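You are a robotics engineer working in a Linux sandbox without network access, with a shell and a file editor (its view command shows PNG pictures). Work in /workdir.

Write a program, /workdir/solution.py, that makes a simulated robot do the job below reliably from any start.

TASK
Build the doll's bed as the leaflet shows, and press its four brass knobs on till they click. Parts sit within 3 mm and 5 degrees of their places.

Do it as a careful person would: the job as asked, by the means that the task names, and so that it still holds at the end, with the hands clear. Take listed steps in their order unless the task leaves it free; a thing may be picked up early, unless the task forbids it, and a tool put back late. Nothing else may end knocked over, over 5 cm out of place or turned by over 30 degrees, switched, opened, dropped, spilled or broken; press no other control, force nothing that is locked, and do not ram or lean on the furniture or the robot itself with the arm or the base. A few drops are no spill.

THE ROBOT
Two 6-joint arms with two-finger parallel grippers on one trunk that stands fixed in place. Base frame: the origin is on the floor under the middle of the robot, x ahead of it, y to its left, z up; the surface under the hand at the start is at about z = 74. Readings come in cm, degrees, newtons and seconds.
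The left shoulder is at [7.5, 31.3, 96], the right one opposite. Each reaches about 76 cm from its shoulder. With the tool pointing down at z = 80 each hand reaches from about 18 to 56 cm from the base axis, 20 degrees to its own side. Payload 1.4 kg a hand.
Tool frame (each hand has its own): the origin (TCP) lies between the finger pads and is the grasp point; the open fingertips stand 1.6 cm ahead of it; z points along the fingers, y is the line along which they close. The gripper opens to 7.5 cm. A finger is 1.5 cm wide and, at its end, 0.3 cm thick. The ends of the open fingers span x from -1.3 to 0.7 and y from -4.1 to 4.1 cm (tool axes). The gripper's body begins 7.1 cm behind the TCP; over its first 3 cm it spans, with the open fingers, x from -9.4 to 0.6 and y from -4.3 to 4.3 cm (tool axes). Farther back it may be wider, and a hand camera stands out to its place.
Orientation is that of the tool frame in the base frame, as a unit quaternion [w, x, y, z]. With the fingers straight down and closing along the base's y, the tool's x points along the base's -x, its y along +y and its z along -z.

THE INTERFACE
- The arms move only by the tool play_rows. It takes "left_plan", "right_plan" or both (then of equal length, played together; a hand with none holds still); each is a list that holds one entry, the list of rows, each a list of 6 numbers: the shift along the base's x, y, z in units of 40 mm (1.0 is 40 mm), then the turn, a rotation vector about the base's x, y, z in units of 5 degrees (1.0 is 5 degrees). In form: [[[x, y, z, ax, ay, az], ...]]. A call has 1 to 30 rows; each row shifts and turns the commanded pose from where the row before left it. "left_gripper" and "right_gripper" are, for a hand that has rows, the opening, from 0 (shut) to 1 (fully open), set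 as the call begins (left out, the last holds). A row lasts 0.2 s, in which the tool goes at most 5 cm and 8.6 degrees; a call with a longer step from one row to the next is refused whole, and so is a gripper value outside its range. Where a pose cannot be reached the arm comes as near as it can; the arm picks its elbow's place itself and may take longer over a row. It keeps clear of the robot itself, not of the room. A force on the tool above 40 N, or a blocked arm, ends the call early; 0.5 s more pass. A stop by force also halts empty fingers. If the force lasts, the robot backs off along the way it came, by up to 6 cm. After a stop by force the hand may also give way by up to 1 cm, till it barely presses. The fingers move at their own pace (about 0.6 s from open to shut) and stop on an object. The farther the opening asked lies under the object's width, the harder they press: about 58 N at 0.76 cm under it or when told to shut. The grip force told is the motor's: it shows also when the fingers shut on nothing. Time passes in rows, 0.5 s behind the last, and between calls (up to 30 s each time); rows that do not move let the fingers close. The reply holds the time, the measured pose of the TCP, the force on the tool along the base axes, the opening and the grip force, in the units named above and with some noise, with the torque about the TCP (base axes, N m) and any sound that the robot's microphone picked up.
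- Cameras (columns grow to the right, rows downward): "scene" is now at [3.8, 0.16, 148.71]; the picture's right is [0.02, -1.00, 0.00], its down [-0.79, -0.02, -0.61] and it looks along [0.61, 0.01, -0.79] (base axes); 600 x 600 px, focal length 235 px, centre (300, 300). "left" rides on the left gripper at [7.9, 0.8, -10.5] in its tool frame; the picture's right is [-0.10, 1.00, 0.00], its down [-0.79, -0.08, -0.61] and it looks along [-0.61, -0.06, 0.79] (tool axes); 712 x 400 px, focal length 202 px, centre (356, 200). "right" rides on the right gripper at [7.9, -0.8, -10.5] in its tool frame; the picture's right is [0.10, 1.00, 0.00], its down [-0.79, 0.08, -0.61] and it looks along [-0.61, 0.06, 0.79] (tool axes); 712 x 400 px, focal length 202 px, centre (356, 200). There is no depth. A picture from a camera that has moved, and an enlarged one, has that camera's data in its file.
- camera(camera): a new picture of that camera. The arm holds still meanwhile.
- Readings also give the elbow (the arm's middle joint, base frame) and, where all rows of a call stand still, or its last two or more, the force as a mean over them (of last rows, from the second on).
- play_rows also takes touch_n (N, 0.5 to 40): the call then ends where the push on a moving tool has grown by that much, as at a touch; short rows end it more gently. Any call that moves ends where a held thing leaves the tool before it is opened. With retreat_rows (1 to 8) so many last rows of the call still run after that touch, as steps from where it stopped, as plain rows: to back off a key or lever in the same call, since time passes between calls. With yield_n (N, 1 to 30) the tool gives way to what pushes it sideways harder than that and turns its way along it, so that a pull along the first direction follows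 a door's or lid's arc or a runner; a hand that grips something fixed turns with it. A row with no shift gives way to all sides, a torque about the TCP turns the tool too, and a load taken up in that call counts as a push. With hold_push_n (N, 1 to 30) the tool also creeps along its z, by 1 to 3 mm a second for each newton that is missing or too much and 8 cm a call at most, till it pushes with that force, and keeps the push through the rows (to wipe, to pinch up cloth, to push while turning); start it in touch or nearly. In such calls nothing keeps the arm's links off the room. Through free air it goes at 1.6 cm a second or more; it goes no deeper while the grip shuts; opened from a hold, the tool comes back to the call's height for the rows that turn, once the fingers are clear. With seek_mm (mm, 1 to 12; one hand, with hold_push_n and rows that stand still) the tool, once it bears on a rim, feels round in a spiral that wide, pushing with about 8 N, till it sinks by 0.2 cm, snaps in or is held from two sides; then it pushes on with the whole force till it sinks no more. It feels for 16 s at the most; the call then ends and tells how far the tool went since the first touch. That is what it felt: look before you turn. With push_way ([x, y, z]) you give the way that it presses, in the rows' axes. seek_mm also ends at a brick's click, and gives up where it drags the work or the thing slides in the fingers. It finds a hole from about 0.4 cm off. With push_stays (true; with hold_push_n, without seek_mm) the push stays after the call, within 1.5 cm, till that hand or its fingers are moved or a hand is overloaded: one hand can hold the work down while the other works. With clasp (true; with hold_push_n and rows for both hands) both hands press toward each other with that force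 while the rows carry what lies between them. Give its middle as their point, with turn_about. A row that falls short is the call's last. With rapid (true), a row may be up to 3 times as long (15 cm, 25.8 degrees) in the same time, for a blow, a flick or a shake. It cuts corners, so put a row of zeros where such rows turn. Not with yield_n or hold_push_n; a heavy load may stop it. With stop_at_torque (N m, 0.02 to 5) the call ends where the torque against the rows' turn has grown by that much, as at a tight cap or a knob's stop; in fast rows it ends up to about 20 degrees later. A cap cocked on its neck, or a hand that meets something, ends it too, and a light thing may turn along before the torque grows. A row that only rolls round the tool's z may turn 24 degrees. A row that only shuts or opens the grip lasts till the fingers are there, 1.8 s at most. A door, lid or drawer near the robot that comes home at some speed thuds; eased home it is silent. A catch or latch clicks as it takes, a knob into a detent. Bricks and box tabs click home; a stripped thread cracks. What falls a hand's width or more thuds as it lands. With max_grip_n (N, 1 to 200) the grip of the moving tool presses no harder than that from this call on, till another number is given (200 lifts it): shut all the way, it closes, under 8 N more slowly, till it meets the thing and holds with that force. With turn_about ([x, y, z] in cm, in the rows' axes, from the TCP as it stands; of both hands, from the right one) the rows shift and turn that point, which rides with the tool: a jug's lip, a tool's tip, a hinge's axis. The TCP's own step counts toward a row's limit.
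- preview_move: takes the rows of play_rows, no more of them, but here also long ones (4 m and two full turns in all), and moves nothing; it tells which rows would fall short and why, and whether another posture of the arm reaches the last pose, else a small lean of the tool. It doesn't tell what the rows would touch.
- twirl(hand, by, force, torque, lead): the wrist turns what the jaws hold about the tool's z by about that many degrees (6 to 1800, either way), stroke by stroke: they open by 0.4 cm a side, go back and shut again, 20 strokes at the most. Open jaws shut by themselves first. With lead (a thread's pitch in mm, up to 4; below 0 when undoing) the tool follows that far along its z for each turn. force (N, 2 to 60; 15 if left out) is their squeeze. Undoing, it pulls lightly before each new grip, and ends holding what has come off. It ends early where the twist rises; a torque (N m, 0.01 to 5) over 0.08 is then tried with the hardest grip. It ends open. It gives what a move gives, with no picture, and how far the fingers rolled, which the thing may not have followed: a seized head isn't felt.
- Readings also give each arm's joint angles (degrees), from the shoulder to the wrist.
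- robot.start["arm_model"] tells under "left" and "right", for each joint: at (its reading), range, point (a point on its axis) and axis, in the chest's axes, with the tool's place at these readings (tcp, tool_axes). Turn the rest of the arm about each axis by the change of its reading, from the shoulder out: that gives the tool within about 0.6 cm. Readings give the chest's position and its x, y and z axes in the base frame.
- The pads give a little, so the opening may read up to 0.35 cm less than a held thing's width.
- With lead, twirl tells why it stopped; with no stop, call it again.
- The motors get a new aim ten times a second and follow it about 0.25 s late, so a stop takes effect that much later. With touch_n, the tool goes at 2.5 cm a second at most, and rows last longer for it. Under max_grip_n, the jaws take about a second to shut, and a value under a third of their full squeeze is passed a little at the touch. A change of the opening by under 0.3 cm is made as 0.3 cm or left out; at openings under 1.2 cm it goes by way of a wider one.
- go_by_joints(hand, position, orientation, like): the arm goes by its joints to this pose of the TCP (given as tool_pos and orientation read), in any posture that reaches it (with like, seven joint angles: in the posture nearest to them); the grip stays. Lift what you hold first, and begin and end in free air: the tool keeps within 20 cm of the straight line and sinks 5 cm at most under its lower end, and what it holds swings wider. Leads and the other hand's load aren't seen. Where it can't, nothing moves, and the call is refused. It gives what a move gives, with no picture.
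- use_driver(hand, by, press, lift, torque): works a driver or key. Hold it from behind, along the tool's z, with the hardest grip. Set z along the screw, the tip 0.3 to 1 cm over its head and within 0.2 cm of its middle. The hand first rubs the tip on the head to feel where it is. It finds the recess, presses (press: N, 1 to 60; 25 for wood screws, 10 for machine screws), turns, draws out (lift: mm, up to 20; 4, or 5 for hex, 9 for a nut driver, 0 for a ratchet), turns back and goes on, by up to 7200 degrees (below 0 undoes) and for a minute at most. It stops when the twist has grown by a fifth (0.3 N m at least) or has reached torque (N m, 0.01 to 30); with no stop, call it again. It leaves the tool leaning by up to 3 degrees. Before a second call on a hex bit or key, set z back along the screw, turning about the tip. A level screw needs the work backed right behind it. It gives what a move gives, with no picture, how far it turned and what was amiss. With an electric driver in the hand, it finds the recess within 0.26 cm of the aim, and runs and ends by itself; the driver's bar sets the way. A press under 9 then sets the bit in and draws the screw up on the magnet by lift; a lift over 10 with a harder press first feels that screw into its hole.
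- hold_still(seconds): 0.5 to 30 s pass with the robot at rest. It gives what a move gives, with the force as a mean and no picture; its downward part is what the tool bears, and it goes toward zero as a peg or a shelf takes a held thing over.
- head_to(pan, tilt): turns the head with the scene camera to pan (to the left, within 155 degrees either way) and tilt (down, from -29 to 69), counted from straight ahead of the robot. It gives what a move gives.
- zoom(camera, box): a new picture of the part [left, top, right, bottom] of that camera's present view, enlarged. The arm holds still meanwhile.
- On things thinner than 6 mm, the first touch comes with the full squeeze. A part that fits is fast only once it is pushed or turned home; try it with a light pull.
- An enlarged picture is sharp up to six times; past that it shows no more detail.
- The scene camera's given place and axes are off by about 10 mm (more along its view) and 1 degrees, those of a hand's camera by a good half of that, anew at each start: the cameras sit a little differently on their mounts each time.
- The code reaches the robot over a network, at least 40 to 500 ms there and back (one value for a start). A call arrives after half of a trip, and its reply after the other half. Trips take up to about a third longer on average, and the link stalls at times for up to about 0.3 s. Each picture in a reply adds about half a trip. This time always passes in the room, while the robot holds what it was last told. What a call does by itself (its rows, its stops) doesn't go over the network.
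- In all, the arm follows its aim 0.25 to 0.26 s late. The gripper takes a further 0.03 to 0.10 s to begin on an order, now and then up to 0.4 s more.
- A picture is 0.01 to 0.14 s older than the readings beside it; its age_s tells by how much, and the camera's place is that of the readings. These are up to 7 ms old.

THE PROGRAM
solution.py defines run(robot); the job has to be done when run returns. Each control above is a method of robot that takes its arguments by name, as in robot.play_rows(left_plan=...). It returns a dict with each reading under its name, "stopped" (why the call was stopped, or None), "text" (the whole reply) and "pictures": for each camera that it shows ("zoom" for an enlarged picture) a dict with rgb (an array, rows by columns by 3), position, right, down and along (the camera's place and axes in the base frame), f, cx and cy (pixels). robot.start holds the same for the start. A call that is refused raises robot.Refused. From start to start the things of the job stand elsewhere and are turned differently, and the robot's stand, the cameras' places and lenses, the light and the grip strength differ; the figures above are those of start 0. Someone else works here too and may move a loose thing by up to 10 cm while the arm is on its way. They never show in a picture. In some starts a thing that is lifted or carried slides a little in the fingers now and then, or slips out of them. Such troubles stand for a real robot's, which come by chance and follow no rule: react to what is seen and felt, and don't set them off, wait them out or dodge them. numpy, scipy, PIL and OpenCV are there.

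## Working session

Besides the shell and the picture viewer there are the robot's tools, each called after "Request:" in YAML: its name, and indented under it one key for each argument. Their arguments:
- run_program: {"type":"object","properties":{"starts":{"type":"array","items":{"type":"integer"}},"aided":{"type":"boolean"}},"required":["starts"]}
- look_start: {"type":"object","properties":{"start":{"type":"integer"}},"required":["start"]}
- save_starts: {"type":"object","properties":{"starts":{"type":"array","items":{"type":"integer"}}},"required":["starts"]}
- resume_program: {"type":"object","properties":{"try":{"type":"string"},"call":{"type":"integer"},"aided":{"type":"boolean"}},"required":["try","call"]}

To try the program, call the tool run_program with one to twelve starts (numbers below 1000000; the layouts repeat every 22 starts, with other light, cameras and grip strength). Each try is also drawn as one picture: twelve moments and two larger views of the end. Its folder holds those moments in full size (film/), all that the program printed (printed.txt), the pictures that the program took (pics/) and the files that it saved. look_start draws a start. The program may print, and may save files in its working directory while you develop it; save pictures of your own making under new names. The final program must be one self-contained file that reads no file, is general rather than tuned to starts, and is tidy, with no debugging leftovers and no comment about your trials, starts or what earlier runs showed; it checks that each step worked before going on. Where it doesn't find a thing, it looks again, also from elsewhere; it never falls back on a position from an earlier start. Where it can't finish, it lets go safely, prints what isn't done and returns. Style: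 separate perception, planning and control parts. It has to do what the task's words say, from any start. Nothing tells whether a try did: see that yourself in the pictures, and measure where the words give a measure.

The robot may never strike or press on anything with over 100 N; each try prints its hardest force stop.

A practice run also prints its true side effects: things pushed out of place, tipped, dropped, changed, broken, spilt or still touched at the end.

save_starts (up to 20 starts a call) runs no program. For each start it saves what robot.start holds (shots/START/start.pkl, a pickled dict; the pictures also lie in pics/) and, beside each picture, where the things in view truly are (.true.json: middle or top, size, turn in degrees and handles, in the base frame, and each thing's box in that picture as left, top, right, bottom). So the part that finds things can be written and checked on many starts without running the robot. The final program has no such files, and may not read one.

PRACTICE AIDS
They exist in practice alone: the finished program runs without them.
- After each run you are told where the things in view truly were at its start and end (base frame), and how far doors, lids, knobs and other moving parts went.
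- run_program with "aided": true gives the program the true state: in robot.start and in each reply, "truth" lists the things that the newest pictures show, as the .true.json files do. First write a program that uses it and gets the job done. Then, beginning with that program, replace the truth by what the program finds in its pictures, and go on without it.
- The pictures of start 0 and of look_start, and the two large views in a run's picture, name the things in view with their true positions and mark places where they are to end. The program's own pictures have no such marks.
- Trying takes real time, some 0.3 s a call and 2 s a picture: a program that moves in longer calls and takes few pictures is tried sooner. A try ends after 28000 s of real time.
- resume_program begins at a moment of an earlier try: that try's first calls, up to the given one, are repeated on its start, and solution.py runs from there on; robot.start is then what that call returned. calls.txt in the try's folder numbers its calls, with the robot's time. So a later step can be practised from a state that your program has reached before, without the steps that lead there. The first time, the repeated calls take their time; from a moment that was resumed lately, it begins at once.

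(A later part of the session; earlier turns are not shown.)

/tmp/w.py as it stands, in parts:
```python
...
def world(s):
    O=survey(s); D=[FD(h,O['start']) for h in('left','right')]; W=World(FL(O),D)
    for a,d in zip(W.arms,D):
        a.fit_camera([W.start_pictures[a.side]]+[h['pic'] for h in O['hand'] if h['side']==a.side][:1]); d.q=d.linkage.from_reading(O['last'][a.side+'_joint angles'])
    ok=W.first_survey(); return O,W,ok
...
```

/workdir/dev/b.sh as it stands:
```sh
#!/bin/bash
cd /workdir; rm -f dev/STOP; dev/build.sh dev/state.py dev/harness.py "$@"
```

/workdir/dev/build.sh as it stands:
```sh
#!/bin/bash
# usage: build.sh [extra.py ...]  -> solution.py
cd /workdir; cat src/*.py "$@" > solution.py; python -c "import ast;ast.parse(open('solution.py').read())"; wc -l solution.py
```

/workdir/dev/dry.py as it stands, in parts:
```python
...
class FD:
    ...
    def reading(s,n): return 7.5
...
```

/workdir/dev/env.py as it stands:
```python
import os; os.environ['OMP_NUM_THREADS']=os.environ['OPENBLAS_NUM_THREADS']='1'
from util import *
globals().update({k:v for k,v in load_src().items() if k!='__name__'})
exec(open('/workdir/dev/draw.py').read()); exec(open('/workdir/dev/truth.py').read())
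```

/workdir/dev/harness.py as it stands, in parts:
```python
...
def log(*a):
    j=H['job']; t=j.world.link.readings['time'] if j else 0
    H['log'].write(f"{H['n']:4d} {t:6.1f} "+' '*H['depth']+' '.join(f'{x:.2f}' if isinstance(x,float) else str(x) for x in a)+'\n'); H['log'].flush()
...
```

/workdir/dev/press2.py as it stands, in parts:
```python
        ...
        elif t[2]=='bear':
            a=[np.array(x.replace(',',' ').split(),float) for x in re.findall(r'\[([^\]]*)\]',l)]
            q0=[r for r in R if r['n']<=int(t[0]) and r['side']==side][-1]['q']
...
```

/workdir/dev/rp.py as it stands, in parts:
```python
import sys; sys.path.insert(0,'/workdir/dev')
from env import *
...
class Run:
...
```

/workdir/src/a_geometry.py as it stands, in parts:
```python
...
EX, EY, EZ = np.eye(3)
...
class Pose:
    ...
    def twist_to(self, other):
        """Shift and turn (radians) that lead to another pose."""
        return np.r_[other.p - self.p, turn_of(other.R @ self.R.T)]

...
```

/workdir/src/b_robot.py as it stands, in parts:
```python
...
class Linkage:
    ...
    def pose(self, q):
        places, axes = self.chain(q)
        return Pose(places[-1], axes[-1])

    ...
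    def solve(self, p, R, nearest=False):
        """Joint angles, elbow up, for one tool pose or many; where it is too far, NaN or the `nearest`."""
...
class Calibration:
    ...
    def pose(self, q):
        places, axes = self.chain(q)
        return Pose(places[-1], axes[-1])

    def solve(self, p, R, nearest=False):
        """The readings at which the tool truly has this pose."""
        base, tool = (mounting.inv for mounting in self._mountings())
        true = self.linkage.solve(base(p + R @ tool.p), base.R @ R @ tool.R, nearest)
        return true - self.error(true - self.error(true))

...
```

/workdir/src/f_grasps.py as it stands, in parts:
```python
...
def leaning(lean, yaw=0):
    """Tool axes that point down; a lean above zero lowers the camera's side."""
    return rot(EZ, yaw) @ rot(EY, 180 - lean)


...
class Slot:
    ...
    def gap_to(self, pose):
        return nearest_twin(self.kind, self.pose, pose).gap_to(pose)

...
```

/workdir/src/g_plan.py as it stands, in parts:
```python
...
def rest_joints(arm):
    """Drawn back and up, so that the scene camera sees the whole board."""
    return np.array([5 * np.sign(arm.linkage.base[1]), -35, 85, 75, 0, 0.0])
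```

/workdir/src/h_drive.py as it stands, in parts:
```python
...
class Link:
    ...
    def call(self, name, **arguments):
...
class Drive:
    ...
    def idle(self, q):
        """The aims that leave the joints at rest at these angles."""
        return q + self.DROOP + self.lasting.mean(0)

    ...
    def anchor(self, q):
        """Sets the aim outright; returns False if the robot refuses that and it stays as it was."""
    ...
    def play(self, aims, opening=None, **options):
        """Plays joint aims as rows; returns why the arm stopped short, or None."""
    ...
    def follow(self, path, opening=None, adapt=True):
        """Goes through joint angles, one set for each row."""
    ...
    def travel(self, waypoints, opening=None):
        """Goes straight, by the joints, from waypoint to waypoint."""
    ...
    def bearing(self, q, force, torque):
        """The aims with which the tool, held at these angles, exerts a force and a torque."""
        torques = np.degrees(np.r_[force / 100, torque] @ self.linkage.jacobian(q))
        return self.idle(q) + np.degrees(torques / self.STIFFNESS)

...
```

```bash
cd /workdir && grep -n "PRESS\|bear \|newtons\|!!\|grip \|steered\|anchor" runs/035_start89/log.txt | awk '/PRESS /{f=1} f' | cut -c1-200 | head -120
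```

```text
952: 839 1335.4  PRESS (54.62,8.99,93.24 y2.4 t1.0) left lean 35
960: 847 1350.0   steered 2 [0.7 0.3 0.3 0.1 0.1 0.  0.7 0.3 0.3]
965: 850 1354.4   steered 3 [-0.1  0.4  0.3  0.1 -0.1  0.   0.1  0.4  0.5]
966: 851 1356.2   grip 0.00 -> 2.06
967: 852 1357.6    newtons 0
968: 852 1357.6    bear lead [ 0.05  4.92  3.28  6.96  2.08 -0.24] dq [-0.09  0.28  0.14  0.54  0.44  0.  ] F [1.0, 0.0, 13.1] None
969: 853 1361.2    newtons 15
970: 853 1361.2    bear lead [-0.    5.73  3.59  8.37  2.32 -0.86] dq [-0.03  0.3   0.38  0.26  0.58  0.61] F [2.1, -1.4, 18.4] None
971: 854 1364.9    newtons 19
972: 854 1364.9    bear lead [ 0.    7.27  4.4  10.57  2.94 -0.69] dq [-0.03  0.44  0.69  0.36  0.75  0.39] F [-1.7, 2.0, 20.7] None
973: 855 1368.5    newtons 22
974: 855 1368.5    bear lead [ 0.01  8.14  5.13 12.41  3.38 -0.94] dq [-0.04  0.83  0.8   0.26  0.89  0.6 ] F [1.9, -1.6, 26.0] None
975: 856 1370.5     !! play_rows stopped in row 6 (left hand): the arm was blocked (hand on something outside); the commanded pose is now the measured one stopped in row 6 (left hand): the arm was blo
976: 856 1370.5    newtons 24.50
977: 856 1370.5    bear lead [0. 0. 0. 0. 0. 0.] dq [-0.11  0.09  0.28 -0.23  0.23  0.24] F [-0.2, 0.8, 5.1] stopped in row 6 (left hand): the arm was blocked (hand on something outside); the commande
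978: 857 1371.5    anchor l [-0.   -0.1  -0.13 -0.02 -0.17 -0.02]
979: 857 1371.5   bear lead [-0.03 -0.18 -0.1  -0.02  0.13 -0.06] dq [-0.11 -0.01  0.16 -0.24  0.06  0.22] F [-4.8, 3.2, 0.2]
980: 858 1372.8   grip 4.20 -> 4.24
982: 859 1374.8  PRESSED 0
985: 863 1374.8  PRESS (54.71,8.97,93.25 y3.0 t0.6) left lean 34
994: 871 1387.6   steered 2 [ 0.  -0.1 -0.2 -0.   0.2 -0.  -0.1 -0.1 -0.4]
995: 872 1388.8   grip 0.00 -> 2.10
996: 873 1390.2    newtons 0
997: 873 1390.2    bear lead [ 0.    4.89  3.3   6.72  2.11 -0.34] dq [-0.04  0.3   0.12  0.42  0.53  0.07] F [-2.1, 0.9, 10.6] None
998: 874 1394.1    newtons 15
999: 874 1394.1    bear lead [ 0.12  5.59  3.68  7.96  2.78 -0.49] dq [-0.15  0.41  0.28  0.27  0.27  0.19] F [-4.9, 3.2, 15.0] None
1000: 875 1397.9    newtons 19
1001: 875 1397.9    bear lead [ 0.13  7.17  4.56 10.13  3.5  -0.77] dq [-0.17  0.52  0.51  0.29  0.38  0.41] F [-4.0, 2.8, 21.1] None
1002: 876 1401.8    newtons 22
1003: 876 1401.8    bear lead [ 0.07  7.92  5.08 11.83  4.06 -0.8 ] dq [-0.1   1.03  0.82  0.25  0.43  0.39] F [-1.3, -0.3, 24.4] None
1004: 877 1405.0     !! play_rows stopped in row 12 (left hand): the arm was blocked (hand on something outside); the commanded pose is now the measured one stopped in row 12 (left hand): the arm was 
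1005: 877 1405.0    newtons 24.50
1006: 877 1405.0    bear lead [0. 0. 0. 0. 0. 0.] dq [-0.07  0.19  0.28 -0.23 -0.05  0.17] F [-1.1, 0.0, 4.0] stopped in row 12 (left hand): the arm was blocked (hand on something outside); the comman
1007: 878 1406.0    anchor l [-0.07 -0.08 -0.08 -0.05 -0.11 -0.06]
1008: 878 1406.0   bear lead [ 0.04 -0.22 -0.11  0.01  0.07 -0.  ] dq [-0.14  0.1   0.2  -0.29 -0.16  0.11] F [-5.5, 3.3, 1.2]
1009: 879 1407.3   grip 4.20 -> 4.20
1011: 880 1409.4  PRESSED 0
1014: 884 1409.4  PRESS (54.73,8.96,93.25 y3.5 t0.5) left lean 34
1023: 892 1422.5   steered 2 [-0.4  0.5  0.4 -0.1  0.3  0.  -0.1  0.5  0.3]
1024: 893 1423.8   grip 0.00 -> 2.04
1025: 894 1425.2    newtons 0
1026: 894 1425.2    bear lead [-0.01  4.99  3.19  6.85  2.04 -0.23] dq [-0.02  0.22  0.22  0.4   0.52  0.02] F [6.6, -2.1, 15.6] None
1027: 895 1429.1    newtons 15
1028: 895 1429.1    bear lead [-0.05  6.01  3.24  8.15  2.42  0.18] dq [ 0.01  0.02  0.71  0.2   0.54 -0.41] F [2.3, -1.3, 16.4] None
1029: 896 1433.0    newtons 19
1030: 896 1433.0    bear lead [ 0.04  7.77  3.58 10.76  3.33  0.13] dq [-0.07 -0.05  1.48 -0.18  0.43 -0.4 ] F [2.4, -1.2, 21.5] None
1031: 897 1436.6    newtons 22
1032: 897 1436.6    bear lead [-0.05  8.83  4.3  12.49  3.81  0.09] dq [ 0.02  0.14  1.59 -0.24  0.55 -0.4 ] F [3.3, -1.1, 26.5] None
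1033: 898 1439.0     !! play_rows stopped in row 8 (left hand): the arm was blocked (hand on something outside); the commanded pose is now the measured one stopped in row 8 (left hand): the arm was bl
1034: 898 1439.0    newtons 24.50
1035: 898 1439.0    bear lead [0. 0. 0. 0. 0. 0.] dq [ 0.04 -0.4   1.11 -0.8  -0.01 -0.3 ] F [-0.8, -0.3, 3.6] stopped in row 8 (left hand): the arm was blocked (hand on something outside); the comman
1036: 899 1440.0    anchor l [-0.01 -0.09 -0.11  0.   -0.16 -0.03]
1037: 899 1440.0   bear lead [-0.02 -0.19 -0.1  -0.02  0.11 -0.05] dq [ 0.03 -0.49  0.99 -0.8  -0.17 -0.32] F [-5.1, 3.7, -1.0]
1038: 900 1441.3   grip 4.20 -> 4.22
1040: 901 1443.5  PRESSED 0
1043: 905 1443.5  PRESS (54.80,8.96,93.25 y3.1 t0.4) left lean 35
1052: 913 1456.5   steered 2 [-0.5 -0.1 -0.1 -0.1  0.1 -0.  -0.2 -0.1 -0.2]
1053: 914 1457.7   grip 0.00 -> 2.10
1054: 915 1459.1    newtons 0
1055: 915 1459.1    bear lead [-0.1   4.9   3.3   6.86  1.96 -0.2 ] dq [0.06 0.32 0.11 0.52 0.5  0.01] F [-5.5, 3.2, 9.3] None
1056: 916 1463.4    newtons 15
1057: 916 1463.4    bear lead [-0.1   5.63  3.7   8.1   2.47 -0.9 ] dq [0.06 0.42 0.26 0.39 0.37 0.69] F [-2.3, 1.4, 17.3] None
1058: 917 1467.6    newtons 19
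1059: 917 1467.6    bear lead [-0.02  7.09  4.65 10.13  3.16 -1.16] dq [-0.02  0.63  0.42  0.62  0.45  0.91] F [-3.5, 1.8, 21.2] None
1060: 918 1471.9    newtons 22
1061: 918 1471.9    bear lead [-0.12  7.69  5.46 11.77  3.27 -1.11] dq [0.08 1.3  0.45 0.67 0.92 0.83] F [-4.2, 2.7, 22.9] None
1062: 919 1473.5     !! play_rows stopped in row 4 (left hand): the arm was blocked (hand on something outside); the commanded pose is now the measured one stopped in row 4 (left hand): the arm was bl
1063: 919 1473.5    newtons 24.50
1064: 919 1473.5    bear lead [0. 0. 0. 0. 0. 0.] dq [ 0.1   0.29 -0.05  0.18  0.4   0.73] F [-0.7, -0.2, 3.4] stopped in row 4 (left hand): the arm was blocked (hand on something outside); the comman
1065: 920 1474.6    anchor l [-0.04 -0.06 -0.1  -0.04 -0.17 -0.02]
1066: 920 1474.6   bear lead [ 0.01 -0.21 -0.12  0.04  0.13 -0.05] dq [ 0.06  0.23 -0.16  0.14  0.22  0.71] F [-6.4, 3.4, -0.1]
1067: 921 1475.9   grip 4.20 -> 4.20
1069: 922 1478.2  PRESSED 0
1072: 926 1478.2  PRESS (54.80,8.95,93.26 y3.5 t0.6) left lean 34
1080: 934 1490.9   steered 2 [0.3 0.3 1.  0.1 0.  0.  0.4 0.3 1.1]
1084: 936 1493.8   steered 2 [-0.2  0.6  0.6 -0.   0.2  0.  -0.1  0.6  0.6]
1085: 937 1495.5   grip 0.00 -> 2.02
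1086: 938 1496.9    newtons 0
1087: 938 1496.9    bear lead [ 0.01  4.93  3.29  6.78  2.04 -0.3 ] dq [-0.04  0.3   0.1   0.49  0.54  0.06] F [1.6, 0.2, 11.7] None
1088: 939 1500.8    newtons 15
1089: 939 1500.8    bear lead [-0.    5.69  3.63  8.09  2.5  -0.44] dq [-0.03  0.37  0.31  0.27  0.48  0.19] F [-1.5, 0.5, 16.9] None
1090: 940 1504.6    newtons 19
1091: 940 1504.6    bear lead [ 0.05  7.33  4.26 10.4   3.18 -0.41] dq [-0.08  0.42  0.79  0.18  0.6   0.11] F [0.0, -0.2, 21.4] None
1092: 941 1508.2    newtons 22
1093: 941 1508.2    bear lead [-0.02  8.28  4.98 12.24  3.64 -0.55] dq [-0.02  0.72  0.91  0.01  0.74  0.2 ] F [-0.2, 1.4, 24.2] None
1094: 942 1511.2     !! play_rows stopped in row 11 (left hand): the arm was blocked (hand on something outside); the commanded pose is now the measured one stopped in row 11 (left hand): the arm was 
1095: 942 1511.2    newtons 24.50
1096: 942 1511.2    bear lead [0. 0. 0. 0. 0. 0.] dq [-0.11  0.08  0.39 -0.52 -0.54 -0.02] F [0.2, -0.9, 3.5] stopped in row 11 (left hand): the arm was blocked (hand on something outside); the comman
1097: 943 1512.3    anchor l [-0.03 -0.09 -0.1   0.02 -0.15  0.01]
1098: 943 1512.3   bear lead [-0.   -0.17 -0.12 -0.01  0.1  -0.08] dq [-0.15 -0.01  0.29 -0.5  -0.69 -0.02] F [-5.8, 3.8, -1.0]
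1099: 944 1513.6   grip 4.20 -> 4.20
1101: 945 1515.7  PRESSED 0
1104: 949 1515.7  PRESS (54.90,8.90,93.25 y3.6 t0.6) left lean 34
1111: 956 1527.1   grip 0.00 -> 2.02
1112: 957 1528.7    newtons 0
1113: 957 1528.7    bear lead [ 0.1   4.94  3.34  6.82  2.06 -0.2 ] dq [-0.14  0.3   0.09  0.49  0.42 -0.01] F [-0.1, 1.4, 12.0] None
1114: 958 1532.7    newtons 15
1115: 958 1532.7    bear lead [ 0.07  5.7   3.74  8.1   2.26 -0.15] dq [-0.11  0.37  0.23  0.31  0.59 -0.08] F [0.9, -0.4, 17.7] None
1116: 959 1536.9    newtons 19
1117: 959 1536.9    bear lead [ 0.08  7.35  4.38 10.35  2.81 -0.25] dq [-0.12  0.41  0.7   0.3   0.81 -0.03] F [-2.3, 1.8, 21.1] None
1118: 960 1541.0    newtons 22
1119: 960 1541.0    bear lead [ 0.1   8.03  5.1  12.12  3.38 -0.28] dq [-0.14  0.99  0.81  0.2   0.82 -0.04] F [-3.1, 1.8, 23.7] None
1120: 961 1542.8     !! play_rows stopped in row 5 (left hand): the arm was blocked (hand on something outside); the commanded pose is now the measured one stopped in row 5 (left hand): the arm was bl
1121: 961 1542.8    newtons 24.50
1122: 961 1542.8    bear lead [0. 0. 0. 0. 0. 0.] dq [-0.41  0.09  0.31 -0.39 -0.93  0.55] F [-0.4, 0.2, 4.3] stopped in row 5 (left hand): the arm was blocked (hand on something outside); the command
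1123: 962 1543.8    anchor l [-0.01 -0.1  -0.09 -0.09 -0.06  0.06]
1124: 962 1543.8   bear lead [-0.03 -0.17 -0.1   0.11  0.01 -0.12] dq [-0.42 -0.01  0.21 -0.47 -0.99  0.61] F [-6.0, 3.7, 0.0]
1125: 963 1545.0   grip 4.20 -> 4.20
1127: 964 1547.0  PRESSED 0
1130: 968 1547.0  PRESS (54.91,8.90,93.26 y3.1 t0.8) left lean 34
1139: 976 1559.5   steered 2 [ 0.6 -0.   0.3  0.1 -0.2  0.   0.4 -0.   0.4]
1140: 977 1560.8   grip 0.00 -> 2.02
1141: 978 1562.3    newtons 0
1142: 978 1562.3    bear lead [ 0.02  5.03  3.21  6.95  2.06 -0.23] dq [-0.06  0.25  0.2   0.39  0.47 -0.03] F [1.8, -1.9, 12.6] None
1143: 979 1565.9    newtons 15
1144: 979 1565.9    bear lead [ 0.02  5.83  3.56  8.23  2.31 -0.94] dq [-0.06  0.27  0.39  0.22  0.61  0.66] F [0.6, 1.6, 15.7] None
1145: 980 1569.8    newtons 19
1146: 980 1569.8    bear lead [-0.02  7.47  4.14 10.57  2.83 -1.01] dq [-0.02  0.31  0.92  0.11  0.88  0.66] F [2.4, -1.1, 22.7] None
1147: 981 1573.5    newtons 22
1148: 981 1573.5    bear lead [ 0.02  8.65  4.69 12.55  3.5  -1.19] dq [-0.06  0.41  1.21 -0.18  0.81  0.8 ] F [1.6, -1.4, 26.2] None
```

```bash
cd /workdir && cat > /tmp/t82.py <<'E'
import sys,re; sys.path.insert(0,'/workdir/dev')
from rp import *
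np.set_printoptions(precision=1,suppress=True,linewidth=200)
for d in sorted(glob.glob('/workdir/runs/035_*')):
    r=Run(os.path.basename(d)); LK={a.side:a.linkage for a in r.W.arms}
    moves=[m for m in r.R if m['t']=='move']
    L=open(d+'/log.txt').read().split('\n'); N=None; rows=[]
    for l in L:
        if ' PRESS (' in l: side=l.split()[6]; rows=[]; desc=l.split()[3][:12]
        elif 'newtons' in l: N=float(l.split()[-1])
        elif 'bear lead' in l and N is not None:
            n=int(l.split()[0]); q=[m for m in moves if m['n']<=n and m['side']==side][-1]['q']
            a=[np.array(x.replace(',',' ').split(),float) for x in re.findall(r'\[([^\]]*)\]',l)[:3]]
            g=LK[side].pose(q).gap_to(LK[side].pose(q+a[0])); rows.append((N,a[0],g,a[2][2],'blocked' in l,q)); N=None
        elif 'PRESSED' in l:
            ok=[x for x in rows if not x[4] and x[0]>0]
            if ok and (rows[-1][4] or ok[-1][0]>=22):
                x=ok[-1]; print(d[-8:],desc,'q',x[5].round(0),'last ok',x[0],x[1],f'{x[2][0]:.1f}cm {x[2][1]:.0f}deg F{x[3]}','BLOCK at %.1f'%rows[-1][0] if rows[-1][4] else '',l.split()[-1])
E
python /tmp/t82.py; cat dev/x_press.py; cat dev/xl.sh
```

```text
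start100 (38.82,-19.8 q [ 18.  17. 104.  50.   2.  17.] last ok 24.5 [-0.1  5.5  3.8  0.   0.8 -0.2] 5.3cm 9deg F26.5  4
start104 (50.59,-3.16 q [34. 42. 59. 54. 14. 29.] last ok 24.5 [-0.4  9.   4.5 11.1 -3.6 -0.5] 12.5cm 25deg F27.4 BLOCK at 27.0 0
start104 (50.66,-3.25 q [35. 45. 52. 60. 14. 30.] last ok 24.5 [ 0.2  9.1  4.3  9.5 -1.9 -0.1] 11.8cm 23deg F26.8 BLOCK at 27.0 0
start104 (50.29,-30.3 q [ 1. 40. 69. 62.  0. -1.] last ok 24.5 [-0.   7.3  4.4 -0.6 -0.1 -0.6] 7.6cm 11deg F26.0  2
start104 (33.65,-2.94 q [44. 23. 86. 61.  6. 41.] last ok 22.0 [-0.2  6.   3.6  1.7  1.3 -0.6] 6.0cm 11deg F23.1  3
start107 (36.59,-13.0 q [25. 23. 96. 54.  3. 27.] last ok 24.5 [-0.1  6.2  3.7 -1.3  1.2 -0.3] 5.5cm 9deg F25.8  4
_start89 (54.62,8.99, q [-28.  40.  64.  45. -18. -23.] last ok 22.0 [ 0.   8.1  5.1 12.4  3.4 -0.9] 13.4cm 26deg F26.0 BLOCK at 24.5 0
_start89 (54.71,8.97, q [-28.  42.  62.  47. -18. -23.] last ok 22.0 [ 0.1  7.9  5.1 11.8  4.1 -0.8] 13.0cm 25deg F24.4 BLOCK at 24.5 0
_start89 (54.73,8.96, q [-28.  41.  62.  46. -18. -25.] last ok 22.0 [-0.1  8.8  4.3 12.5  3.8  0.1] 13.3cm 26deg F26.5 BLOCK at 24.5 0
_start89 (54.80,8.96, q [-28.  41.  63.  46. -18. -24.] last ok 22.0 [-0.1  7.7  5.5 11.8  3.3 -1.1] 13.1cm 25deg F22.9 BLOCK at 24.5 0
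_start89 (54.80,8.95, q [-28.  41.  62.  47. -18. -24.] last ok 22.0 [-0.   8.3  5.  12.2  3.6 -0.6] 13.2cm 26deg F24.2 BLOCK at 24.5 0
_start89 (54.90,8.90, q [-28.  42.  61.  47. -18. -24.] last ok 22.0 [ 0.1  8.   5.1 12.1  3.4 -0.3] 13.1cm 25deg F23.7 BLOCK at 24.5 0
_start89 (54.91,8.90, q [-28.  42.  61.  47. -18. -22.] last ok 22.0 [ 0.   8.7  4.7 12.6  3.5 -1.2] 13.4cm 26deg F26.2 BLOCK at 24.5 0
_start89 (37.92,8.22, q [-35.  27.  81.  65.  -8. -33.] last ok 30.0 [ 0.1  8.2  4.6 -0.1 -0.5 -0.2] 7.5cm 13deg F34.1  1
_start90 (39.04,8.65, q [-32.  26.  82.  64.  -2. -34.] last ok 22.0 [ 0.1  5.8  3.7 -0.3 -2.1 -0.6] 5.5cm 9deg F23.7  3
_start94 (49.41,14.00 q [-19.  37.  64.  63.  -5. -24.] last ok 22.0 [ 0.2  7.4  3.4  5.   0.2 -0. ] 8.1cm 16deg F22.5  1
_start97 (54.25,15.02 q [-19.  41.  61.  53. -10. -16.] last ok 22.0 [ 0.1  7.5  4.8  8.8  2.3 -0.2] 10.9cm 21deg F23.1  1
_start98 (33.40,-25.8 q [  8.   5. 118.  49.   1.   9.] last ok 22.0 [-0.1  3.6  3.7 -1.7  0.2 -0.3] 3.5cm 6deg F23.4  4
_start99 (33.66,-12.0 q [ 33.  13. 109.  49.   8.  31.] last ok 22.0 [-0.   5.   3.2  0.7  0.1 -0.3] 4.7cm 9deg F24.0  4

def wlead(d,q,F,M=(0,0,0)):
    J=d.linkage.jacobian(q)
    tq=np.degrees(np.array(F,float)@J[:3])/100+np.degrees(np.array(M,float)@J[3:])
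    return np.degrees(tq/d.STIFFNESS)
def x_bear(self,forces,slant):
    cfg=H['cfg']; q,clicks=self.q,self.link.clicks; H['pressing']=None
    def look():
        r=self.link.call('camera',camera='scene'); T=r.get('truth') or []; T=T['things'] if isinstance(T,dict) else T
        p=self.linkage.pose(self.q).p
        k=[t for t in T if 'knob' in t['name']]; k=min(k,key=lambda t:norm(np.array(t['centre'])-p)) if k else None
        e=[t for t in T if 'tall end' in t['name']]
        log('   TRUTH',*[(t['name'],t['centre'],t['tilt'],t['yaw']) for t in ([k] if k else [])+e])
    if cfg.get('look'): look()
    for st in cfg['seq']:
        if st=='look': look(); continue
        if isinstance(st,dict):
            st=dict(st); to=st.pop('to',None); n=st.pop('rows',10); rows=np.zeros((n,6))
            if to:
                m=st.pop('over',3); r=np.array(to+[0]*(6-len(to)),float); aim=self.idle(q)+wlead(self,q,r[:3]*(1,1,-1),r[3:])
                P=[self.linkage.pose(a) for a in np.linspace(self.aim,aim,m+1)]; tw=np.array([a.twist_to(b) for a,b in zip(P,P[1:])])
                rows[:m]=np.c_[tw[:,:3]/4,np.degrees(tw[:,3:])/5]; self.aim=aim
            r=self.link.call('play_rows',**{f'{self.side}_plan':[rows.tolist()]},**st); stopped=r['stopped']
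            log('X',st.get('hold_push_n'),to,'dq',self.q-q,'F',self.reading('contact_force'),'T',self.reading('wrist_torque'),'w',self.reading('width'),stopped,'CLICK' if self.link.clicks>clicks else '')
            H['out']=f"{'CLICK' if self.link.clicks>clicks else 'none'} {stopped}"
            if stopped: self.aim=self.q
            if stopped or self.link.clicks>clicks: break
            continue
        rows=[np.array(s+[0]*(6-len(s)),float) for s in st]
        aims=[self.idle(q)+wlead(self,q,r[:3]*(1,1,-1),r[3:]) for r in rows]
        gap=max(self.linkage.pose(a).gap_to(self.linkage.pose(q))[0] for a in aims)
        stopped=self.play(aims)
        log('X',st[-1],f'gap {gap:.1f}','dq',self.q-q,'F',self.reading('contact_force'),'T',self.reading('wrist_torque'),'w',self.reading('width'),stopped,'CLICK' if self.link.clicks>clicks else '')
        H['out']=f"{st[-1]} {'CLICK' if self.link.clicks>clicks else 'none'} {stopped}"
        if stopped or self.link.clicks>clicks: break
    if cfg.get('look'): look()
    r=dict(stopped=self.anchor(self.idle(self.q)))
    log('X off dq',self.q-q,'F',self.reading('contact_force'),'T',self.reading('wrist_torque'),r['stopped'])
    if cfg.get('look'): look()
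    H['out']+=f' end {self.link.clicks-clicks}'
def experiment(job,cfg):
    H['cfg']=cfg; Drive.bear_down=x_bear
    step,slot=job.next_step(); step(slot)
    return H.get('out')
cd /workdir; date; d=$(ls -dt runs/* | head -1); grep -E " X |TRUTH|!!|END" $d/log.txt | cut -c1-${1:-330}
```

```bash
cd /workdir && grep -n "def pressing_grasps" -A22 src/f_grasps.py; grep -n "def leaning" -A8 src/*.py; cat > dev/x_block.py <<'E'

def experiment(job,cfg):
    arm=job.world.arms[0]; d=arm.drive; L=arm.linkage
    d.anchor(arm.q-(0,8,0,0,0,0)); d.travel([rest_joints(arm)],0)
    for radial,lean,mode in cfg['tests']:
        az=np.radians(24); R=leaning(lean,24); p=np.r_[L.base[:2]+radial*np.array([np.cos(az),np.sin(az)]),84]
        d.travel([L.solve(p,R)],0)
        for z in np.arange(80,70,-1.0):
            p[2]=z; d.follow([L.solve(p,R)]*2,adapt=False)
            if L.pose(d.q).p[2]-z>1.6: break
        q=d.q; log(' X posture',radial,lean,mode,q,L.pose(q).p)
        if mode=='ramp':
            for N in (15,20,24,27,30,33,36,39):
                a=d.bearing(q,-N*EZ,np.zeros(3)); st=d.play([a]*4); g=L.pose(d.q if not st else q).gap_to(L.pose(a))
                log(' X',N,'lead',a-q,'dq',d.q-q,f'{g[0]:.1f}cm {g[1]:.0f}deg','F',d.reading('contact_force'),st)
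                if st: break
        else:
            a=d.bearing(q,-18*EZ,np.zeros(3)); d.play([a]*2)
            b=d.bearing(q,-mode*EZ,np.zeros(3)); P=[L.pose(x) for x in (a,b,b,a,a)]; tw=np.array([u.twist_to(v) for u,v in zip(P,P[1:])])
            r=d.link.call('play_rows',left_plan=[np.c_[tw[:,:3]/4,np.degrees(tw[:,3:])/5].tolist()],rapid=True)
            log(' X pulse',mode,b-q,L.pose(q).gap_to(L.pose(b)),'dq',d.q-q,d.reading('contact_force'),r['stopped'])
        d.anchor(d.idle(d.q)); p[2]=84; d.travel([L.solve(p,R)],0)
    return 'done'
E
echo '{"tests":[[42,10,"ramp"],[50,10,"ramp"],[44,55,"ramp"],[54,40,"ramp"],[54,40,36],[54,40,46]],"limit":2800}' > dev/cfg.json; dev/b.sh dev/x_block.py
```

```text
90:def pressing_grasps():
91-    """Deep grasps on an upright knob; at a slight lean the push goes through the wrist."""
92-    return [Grasp(pinch(np.zeros(3), leaning(lean), (-0.3, 0, 0.5)), 2.2, ((lean - 10) / 12) ** 2)
93-            for lean in (0, 5, 10, 15, 20, 27, 35)]
94-
95-
96-def shunting_grasps(hitch):
97-    """Sets of grasps about the top of a rail's tooth, the most useful set first.
98-
99-    The fingertips stand beside the rail near the hitch to push across, and in the slats' slots to push along.
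100-    """
101-    leans, teeth = (-30, -15, 0, 15, 30, 42), np.array([-0.5, 0.5]) * SLAT_PITCH
102-    for share in (3, 1) if hitch and hitch.axis else ():
103-        upright = bar_grasps((-0.6, 0.6, SLOT_FLOOR), [share * teeth[hitch.joint]], leans, -0.4, 9, (0, 180))
104-        yield [Grasp(grasp.local.turned(rot(EX, slant), EZ * SLOT_FLOOR), grasp.width + abs(slant) / 80,
105-                     grasp.cost + abs(slant) / 12) for grasp in upright for slant in (0, -10, 10, -20, 20)]
106-    yield list(bar_grasps((-TOOTH / 2, TOOTH / 2, SLOT_FLOOR), teeth, leans[:-1], 0.2, 9, (90, 270)))
107-
108-
109-def flat_on_pads(local):
110-    """The nearest pose, in the tool frame, in which a plate lies flat between the pads."""
111-    normal = local.R[:, 1] * np.sign(local.R[1, 1])
112-    R = swing(normal, EY)
src/f_grasps.py:18:def leaning(lean, yaw=0):
src/f_grasps.py-19-    """Tool axes that point down; a lean above zero lowers the camera's side."""
src/f_grasps.py-20-    return rot(EZ, yaw) @ rot(EY, 180 - lean)
src/f_grasps.py-21-
src/f_grasps.py-22-
src/f_grasps.py-23-def pinch(point, R, pad=(-0.3, 0, 0.5)):
src/f_grasps.py-24-    """The tool pose that brings a spot between the pads to a point."""
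src/f_grasps.py-25-    return Pose(point - R @ pad, R)
src/f_grasps.py-26-
3370 solution.py
```

Request:
run_program:
  starts: [89]
  aided: true

```text
start 89: the program ran to its end; ended at 149 s after 84 calls; force stops 2, the hardest at 40 N; side effects: none; picture: runs/036_start89/film.png
truly, at the start (base frame, cm): short bed end middle [60.4, -25.1, 81.5], turned -85.0 degrees; side rail middle [52.5, 15.5, 76.4], turned 0.0 degrees; side rail middle [52.5, 20.2, 76.4], turned 0.0 degrees; bed slat middle [37.3, 31.8, 75.6], turned -112.0 degrees; bed slat middle [44.7, 31.0, 75.6], turned -90.0 degrees; bed slat middle [49.9, 31.0, 75.6], turned -90.0 degrees; bed slat middle [55.1, 31.0, 75.6], turned -90.0 degrees; bed slat middle [67.7, 29.1, 75.6], turned 85.0 degrees; tall heart panel middle [53.5, -41.0, 81.0], turned -90.0 degrees; short heart panel middle [53.5, -36.0, 78.5], turned -90.0 degrees; bed knob middle [41.4, -14.7, 76.0], turned 25.0 degrees; bed knob middle [34.4, -41.1, 75.1], turned 84.0 degrees; bed knob middle [56.9, -16.8, 76.0], turned 53.0 degrees; bed knob middle [44.5, -28.5, 76.0], turned 48.0 degrees; panel holder middle [53.5, -38.5, 76.3], turned -90.0 degrees
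truly, at the end (base frame, cm): short bed end middle [60.4, -25.1, 81.5], turned -85.0 degrees; side rail middle [52.5, 15.5, 76.4], turned 0.0 degrees; side rail middle [52.5, 20.2, 76.4], turned 0.0 degrees; bed slat middle [37.3, 31.8, 75.6], turned -112.0 degrees; bed slat middle [44.7, 31.0, 75.6], turned -90.0 degrees; bed slat middle [49.9, 31.0, 75.6], turned -90.0 degrees; bed slat middle [55.1, 31.0, 75.6], turned -90.0 degrees; bed slat middle [67.7, 29.1, 75.6], turned 85.0 degrees; tall heart panel middle [53.5, -41.0, 81.0], turned -90.0 degrees; short heart panel middle [53.5, -36.0, 78.5], turned -90.0 degrees; bed knob middle [41.4, -14.7, 76.0], turned 25.0 degrees; bed knob middle [34.4, -41.1, 75.1], turned 84.0 degrees; bed knob middle [56.9, -16.8, 76.0], turned 53.0 degrees; bed knob middle [44.5, -28.5, 76.0], turned 48.0 degrees; red doll quilt middle [87.4, 52.4, 75.9], its own corners [[86.8, 51.8, 74.3], [95.4, 57.9, 75.4], [92.2, 44.1, 77.0], [79.4, 43.6, 74.3]], 34% lying open; panel holder middle [53.5, -38.5, 76.3], turned -90.0 degrees

  File "solution.py", line 2336, in call
    raise Setback(f"{name} was refused: {refusal}") from refusal
<run_path>.Setback: play_rows was refused: row 1 steps farther than a row can; nothing moved
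 calls 83 pics 0 real 96 cpu 1
```

```bash
cd /workdir && bash dev/xl.sh 300
```

```text
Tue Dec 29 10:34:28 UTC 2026
  11   22.9  X posture 42 10 ramp [23.96 46.78 91.08 31.49  0.09 -0.02] [44.62 47.14 75.51]
  12   24.6  X 15 lead [ 0.    3.99  2.01  0.01 -0.02 -0.01] dq [ 0.02  0.06  0.06  0.11  0.12 -0.06] 4.4cm 6deg F [1.5, 1.0, 11.6] None
  13   26.3  X 20 lead [ 0.    5.43  2.76  0.05 -0.03 -0.01] dq [ 0.04  0.2   0.01  0.09  0.01 -0.09] 5.9cm 8deg F [0.3, 0.6, 16.9] None
  14   27.9  X 24 lead [ 0.    6.58  3.37  0.08 -0.03 -0.01] dq [ 0.09  0.26  0.08  0.04  0.12 -0.07] 7.1cm 10deg F [-2.2, -1.2, 20.3] None
  15   29.6  X 27 lead [ 0.    7.45  3.82  0.1  -0.04 -0.  ] dq [-0.02  0.31  0.31  0.01  0.05 -0.07] 7.9cm 11deg F [2.2, 1.4, 23.8] None
  16   31.2  X 30 lead [ 0.    8.31  4.27  0.12 -0.04 -0.  ] dq [-0.03  0.36  0.39  0.01  0.11 -0.06] 8.7cm 12deg F [-0.4, 0.4, 25.6] None
  17   32.8  X 33 lead [ 0.    9.18  4.72  0.14 -0.05 -0.  ] dq [-0.06  0.69  0.42  0.04  0.08 -0.07] 9.4cm 13deg F [-0.8, -0.2, 27.8] None
  18   34.5  X 36 lead [ 0.   10.04  5.17  0.16 -0.05 -0.  ] dq [ 0.03  1.04  0.43  0.01  0.15 -0.09] 10.1cm 14deg F [0.1, 0.8, 30.1] None
  19   36.2  X 39 lead [ 0.   10.91  5.62  0.18 -0.06  0.  ] dq [ 0.03  1.11  0.42  0.02  0.21 -0.09] 11.0cm 15deg F [-0.4, 0.8, 31.4] None
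  29   54.0  X posture 50 10 ramp [24.07 65.13 54.82 49.92  0.01 -0.08] [51.72 50.41 75.64]
  30   55.9  X 15 lead [ 0.    4.86  2.32 -0.14 -0.01 -0.01] dq [-0.07  0.28 -0.03  0.06 -0.02 -0.03] 5.6cm 7deg F [-8.2, -2.8, 12.5] None
  31   57.7  X 20 lead [ 0.    6.59  3.19 -0.18 -0.01 -0.01] dq [-0.06  0.43 -0.1   0.07 -0.03 -0.02] 7.6cm 9deg F [0.3, -0.3, 17.2] None
  32   59.4  X 24 lead [ 0.    7.96  3.88 -0.2  -0.01 -0.01] dq [ 0.02  0.53 -0.1   0.05  0.08 -0.04] 9.1cm 11deg F [-0.6, 0.0, 21.1] None
  33   61.0  X 27 lead [ 0.    9.    4.4  -0.22 -0.02 -0.01] dq [ 0.03  0.56  0.3  -0.01  0.09 -0.02] 10.1cm 12deg F [3.3, 1.4, 23.7] None
  34   62.7  X 30 lead [ 0.   10.03  4.92 -0.24 -0.02 -0.01] dq [ 0.03  0.67  0.25 -0.02  0.07 -0.02] 11.2cm 14deg F [2.5, 1.0, 25.9] None
  35   64.3  X 33 lead [ 0.   11.06  5.43 -0.26 -0.02 -0.01] dq [ 0.04  0.96  0.26 -0.05  0.1  -0.02] 12.2cm 15deg F [4.2, 3.2, 29.1] None
  36   65.7  !! play_rows stopped in row 3 (left hand): the arm was blocked (hand on something outside); the commanded pose is now the measured one stopped in row 3 (left hand): the arm was blocked (hand on something outside); the commanded pose is now the measured one
  36   65.7  X 36 lead [ 0.   12.09  5.95 -0.27 -0.02 -0.01] dq [ 0.03  0.06 -0.02  0.07  0.1  -0.03] 14.4cm 18deg F [-2.8, -1.1, 4.3] stopped in row 3 (left hand): the arm was blocked (hand on something outside); the commanded pose is now the measured one
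  45   82.6   !! play_rows stopped in row 3 (left hand): the force on the tool passed its limit at 40 N (the readings are from after the stop); the commanded pose is now the measured one stopped in row 3 (left hand): the force on the tool passed its limit at 40 N (the readings are from after the sto
  47   85.8   !! play_rows stopped in row 4 (left hand): the force on the tool passed its limit at 40 N (the readings are from after the stop); the commanded pose is now the measured one stopped in row 4 (left hand): the force on the tool passed its limit at 40 N (the readings are from after the sto
  47   85.8  X posture 44 55 ramp [ 23.88  39.51 135.58 -51.21   0.42  -0.19] [46.63 47.84 75.42]
  48   88.4  !! play_rows stopped in row 6 (left hand): the arm was blocked (hand on something outside); the commanded pose is now the measured one stopped in row 6 (left hand): the arm was blocked (hand on something outside); the commanded pose is now the measured one
  48   88.4  X 15 lead [ 0.    4.28  2.48 14.99 -0.07  0.01] dq [-0.19 -0.03  0.02  0.11  0.06 -0.07] 11.6cm 22deg F [-1.9, -0.4, 3.1] stopped in row 6 (left hand): the arm was blocked (hand on something outside); the commanded pose is now the measured one
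  58  105.6  X posture 54 40 ramp [23.97 50.54 92.48 -3.21  0.02  0.04] [55.4  51.96 75.63]
  59  107.7  X 15 lead [-0.01  5.34  3.13 10.43 -0.01 -0.02] dq [-0.06  0.25  0.02  0.83 -0.03 -0.13] 10.8cm 18deg F [-0.9, -0.7, 13.8] None
  60  109.8  !! play_rows stopped in row 4 (left hand): the arm was blocked (hand on something outside); the commanded pose is now the measured one stopped in row 4 (left hand): the arm was blocked (hand on something outside); the commanded pose is now the measured one
  60  109.8  X 20 lead [-0.01  7.21  4.27 13.91 -0.01 -0.02] dq [ 0.01 -0.11  0.03  0.22 -0.01 -0.03] 15.2cm 25deg F [-1.7, -0.1, 2.8] stopped in row 4 (left hand): the arm was blocked (hand on something outside); the commanded pose is now the measured one
  70  126.2  X posture 54 40 36 [24.13 50.72 92.09 -2.9   0.06  0.08] [55.41 52.12 75.61]
  71  128.3  !! play_rows stopped in row 4 (left hand): the arm was blocked (hand on something outside); the commanded pose is now the measured one stopped in row 4 (left hand): the arm was blocked (hand on something outside); the commanded pose is now the measured one
  72  130.1  X pulse 36 [-0.01 13.19  7.93 24.97 -0.02 -0.03] (26.374650538973256, 46.0901452038665) dq [ 0.09 -1.85  2.1   2.01  0.05 -0.08] [-8.6, -4.1, 5.1] None
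  82  146.5  X posture 54 40 46 [24.   50.52 92.57 -3.42 -0.01  0.01] [55.41 52.01 75.64]
  83  148.7  !! play_rows stopped in row 4 (left hand): the arm was blocked (hand on something outside); the commanded pose is now the measured one stopped in row 4 (left hand): the arm was blocked (hand on something outside); the commanded pose is now the measured one
  83  148.7 END 
```

```bash
cd /workdir && cat > dev/x_block.py <<'E'

def experiment(job,cfg):
    arm=job.world.arms[0]; d=arm.drive; L=arm.linkage
    d.anchor(arm.q-(0,8,0,0,0,0)); d.travel([rest_joints(arm)],0)
    for radial,lean,base,peaks,rapid in cfg['tests']:
      for peak in peaks:
        az=np.radians(24); R=leaning(lean,24); p=np.r_[L.base[:2]+radial*np.array([np.cos(az),np.sin(az)]),80]
        d.travel([L.solve(p,R)],0)
        for z in np.arange(77,70,-1.0):
            p[2]=z; d.follow([L.solve(p,R)]*2,adapt=False)
            if L.pose(d.q).p[2]-z>1.2: break
        q=d.q; a=d.bearing(q,-base*EZ,np.zeros(3)); st=d.play([a]*2); b=d.bearing(q,-peak*EZ,np.zeros(3))
        if st: log(' X base stopped'); continue
        if rapid:
            P=[L.pose(x) for x in (a,(a+b)/2,b,b,b,b,b,b)]; tw=np.array([u.twist_to(v) for u,v in zip(P,P[1:])])
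            r=d.link.call('play_rows',left_plan=[np.c_[tw[:,:3]/4,np.degrees(tw[:,3:])/5].tolist()],rapid=True)['stopped']
        else: r=d.play([b]*6)
        log(' X',radial,lean,'rapid',rapid,peak,b-q,'dq',d.q-q,d.reading('contact_force'),str(r)[:90])
        d.anchor(d.idle(d.q))
    return 'done'
E
echo '{"tests":[[52,30,17,[36,44,48,54],0],[52,30,17,[36,44,48,54],1],[42,10,25,[44,48],0]],"limit":2800}' > dev/cfg.json; dev/b.sh dev/x_block.py
```

```text
3367 solution.py
```

Request:
run_program:
  starts: [89]
  aided: true

```text
start 89: the program ran to its end; ended at 139 s after 82 calls; force stops 0; side effects: none; picture: runs/037_start89/film.png
truly, at the start (base frame, cm): short bed end middle [60.4, -25.1, 81.5], turned -85.0 degrees; side rail middle [52.5, 15.5, 76.4], turned 0.0 degrees; side rail middle [52.5, 20.2, 76.4], turned 0.0 degrees; bed slat middle [37.3, 31.8, 75.6], turned -112.0 degrees; bed slat middle [44.7, 31.0, 75.6], turned -90.0 degrees; bed slat middle [49.9, 31.0, 75.6], turned -90.0 degrees; bed slat middle [55.1, 31.0, 75.6], turned -90.0 degrees; bed slat middle [67.7, 29.1, 75.6], turned 85.0 degrees; tall heart panel middle [53.5, -41.0, 81.0], turned -90.0 degrees; short heart panel middle [53.5, -36.0, 78.5], turned -90.0 degrees; bed knob middle [41.4, -14.7, 76.0], turned 25.0 degrees; bed knob middle [34.4, -41.1, 75.1], turned 84.0 degrees; bed knob middle [56.9, -16.8, 76.0], turned 53.0 degrees; bed knob middle [44.5, -28.5, 76.0], turned 48.0 degrees; panel holder middle [53.5, -38.5, 76.3], turned -90.0 degrees
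truly, at the end (base frame, cm): short bed end middle [60.4, -25.1, 81.5], turned -85.0 degrees; side rail middle [52.5, 15.5, 76.4], turned 0.0 degrees; side rail middle [52.5, 20.2, 76.4], turned 0.0 degrees; bed slat middle [37.3, 31.8, 75.6], turned -112.0 degrees; bed slat middle [44.7, 31.0, 75.6], turned -90.0 degrees; bed slat middle [49.9, 31.0, 75.6], turned -90.0 degrees; bed slat middle [55.1, 31.0, 75.6], turned -90.0 degrees; bed slat middle [67.7, 29.1, 75.6], turned 85.0 degrees; tall heart panel middle [53.5, -41.0, 81.0], turned -90.0 degrees; short heart panel middle [53.5, -36.0, 78.5], turned -90.0 degrees; bed knob middle [41.4, -14.7, 76.0], turned 25.0 degrees; bed knob middle [34.4, -41.1, 75.1], turned 84.0 degrees; bed knob middle [56.9, -16.8, 76.0], turned 53.0 degrees; bed knob middle [44.5, -28.5, 76.0], turned 48.0 degrees; panel holder middle [53.5, -38.5, 76.3], turned -90.0 degrees; tall bed end middle [61.0, 8.5, 83.5], turned -90.0 degrees
done calls 82 pics 0 real 91 cpu 1
```

```bash
cd /workdir && bash dev/xl.sh 260 | grep -v "!!"
```

```text
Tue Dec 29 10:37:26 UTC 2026
   9   20.7  X 52 30 rapid 0 36 [-0.01 12.6   7.37 17.16 -0.09  0.03] dq [ 0.16 -0.1   0.26 -0.14  0.13 -0.04] [-3.3, -1.0, 4.4] stopped in row 5 (left hand): the arm was blocked (hand on something outside); the command
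  17   33.9  X 52 30 rapid 0 44 [-0.   15.51  9.09 21.27 -0.04  0.01] dq [ 0.09 -0.17  0.74 -0.2   0.11 -0.08] [-1.1, -0.1, 3.5] stopped in row 5 (left hand): the arm was blocked (hand on something outside); the command
  25   47.1  X 52 30 rapid 0 48 [ 0.   16.96  9.93 23.15 -0.13  0.04] dq [0.12 0.04 0.52 0.2  0.1  0.  ] [1.0, 0.6, 3.2] stopped in row 5 (left hand): the arm was blocked (hand on something outside); the command
  33   60.0  X 52 30 rapid 0 54 [ 0.   19.1  11.16 25.75 -0.01  0.01] dq [ 0.04 -0.36  1.26 -0.7   0.05  0.02] [-2.3, -1.9, 3.2] stopped in row 5 (left hand): the arm was blocked (hand on something outside); the command
  41   72.9  X 52 30 rapid 1 36 [ 0.   12.63  7.36 17.01  0.06 -0.01] dq [ 0.06 -0.1   0.29 -0.12  0.12  0.01] [-4.4, -1.7, 4.8] stopped in row 4 (left hand): the arm was blocked (hand on something outside); the command
  49   85.9  X 52 30 rapid 1 44 [ 0.   15.48  9.04 20.8  -0.01  0.01] dq [ 0.11 -0.2   0.62 -0.36  0.09  0.03] [-5.4, -1.8, 2.4] stopped in row 4 (left hand): the arm was blocked (hand on something outside); the command
  57   98.7  X 52 30 rapid 1 48 [ 0.   16.92  9.89 22.85 -0.02  0.01] dq [ 0.27  0.05  0.87 -0.01  0.22  0.01] [1.4, 0.0, 3.9] stopped in row 4 (left hand): the arm was blocked (hand on something outside); the command
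  65  111.5  X 52 30 rapid 1 54 [ 0.   19.11 11.18 26.1  -0.   -0.  ] dq [ 0.21 -0.24  0.68 -0.22  0.22  0.02] [-2.7, -1.9, 3.8] stopped in row 4 (left hand): the arm was blocked (hand on something outside); the command
  73  125.0  X 42 10 rapid 0 44 [ 0.   12.37  6.35 -0.09  0.06 -0.02] dq [ 0.08  0.07 -0.05  0.12  0.07 -0.02] [-1.1, -0.2, 6.0] stopped in row 5 (left hand): the arm was blocked (hand on something outside); the command
  81  137.8  X 42 10 rapid 0 48 [ 0.   13.53  6.95 -0.12  0.02 -0.01] dq [ 0.17  0.01 -0.03  0.09  0.11 -0.03] [-1.3, -0.5, 5.5] stopped in row 4 (left hand): the arm was blocked (hand on something outside); the command
  82  138.8 END done
```

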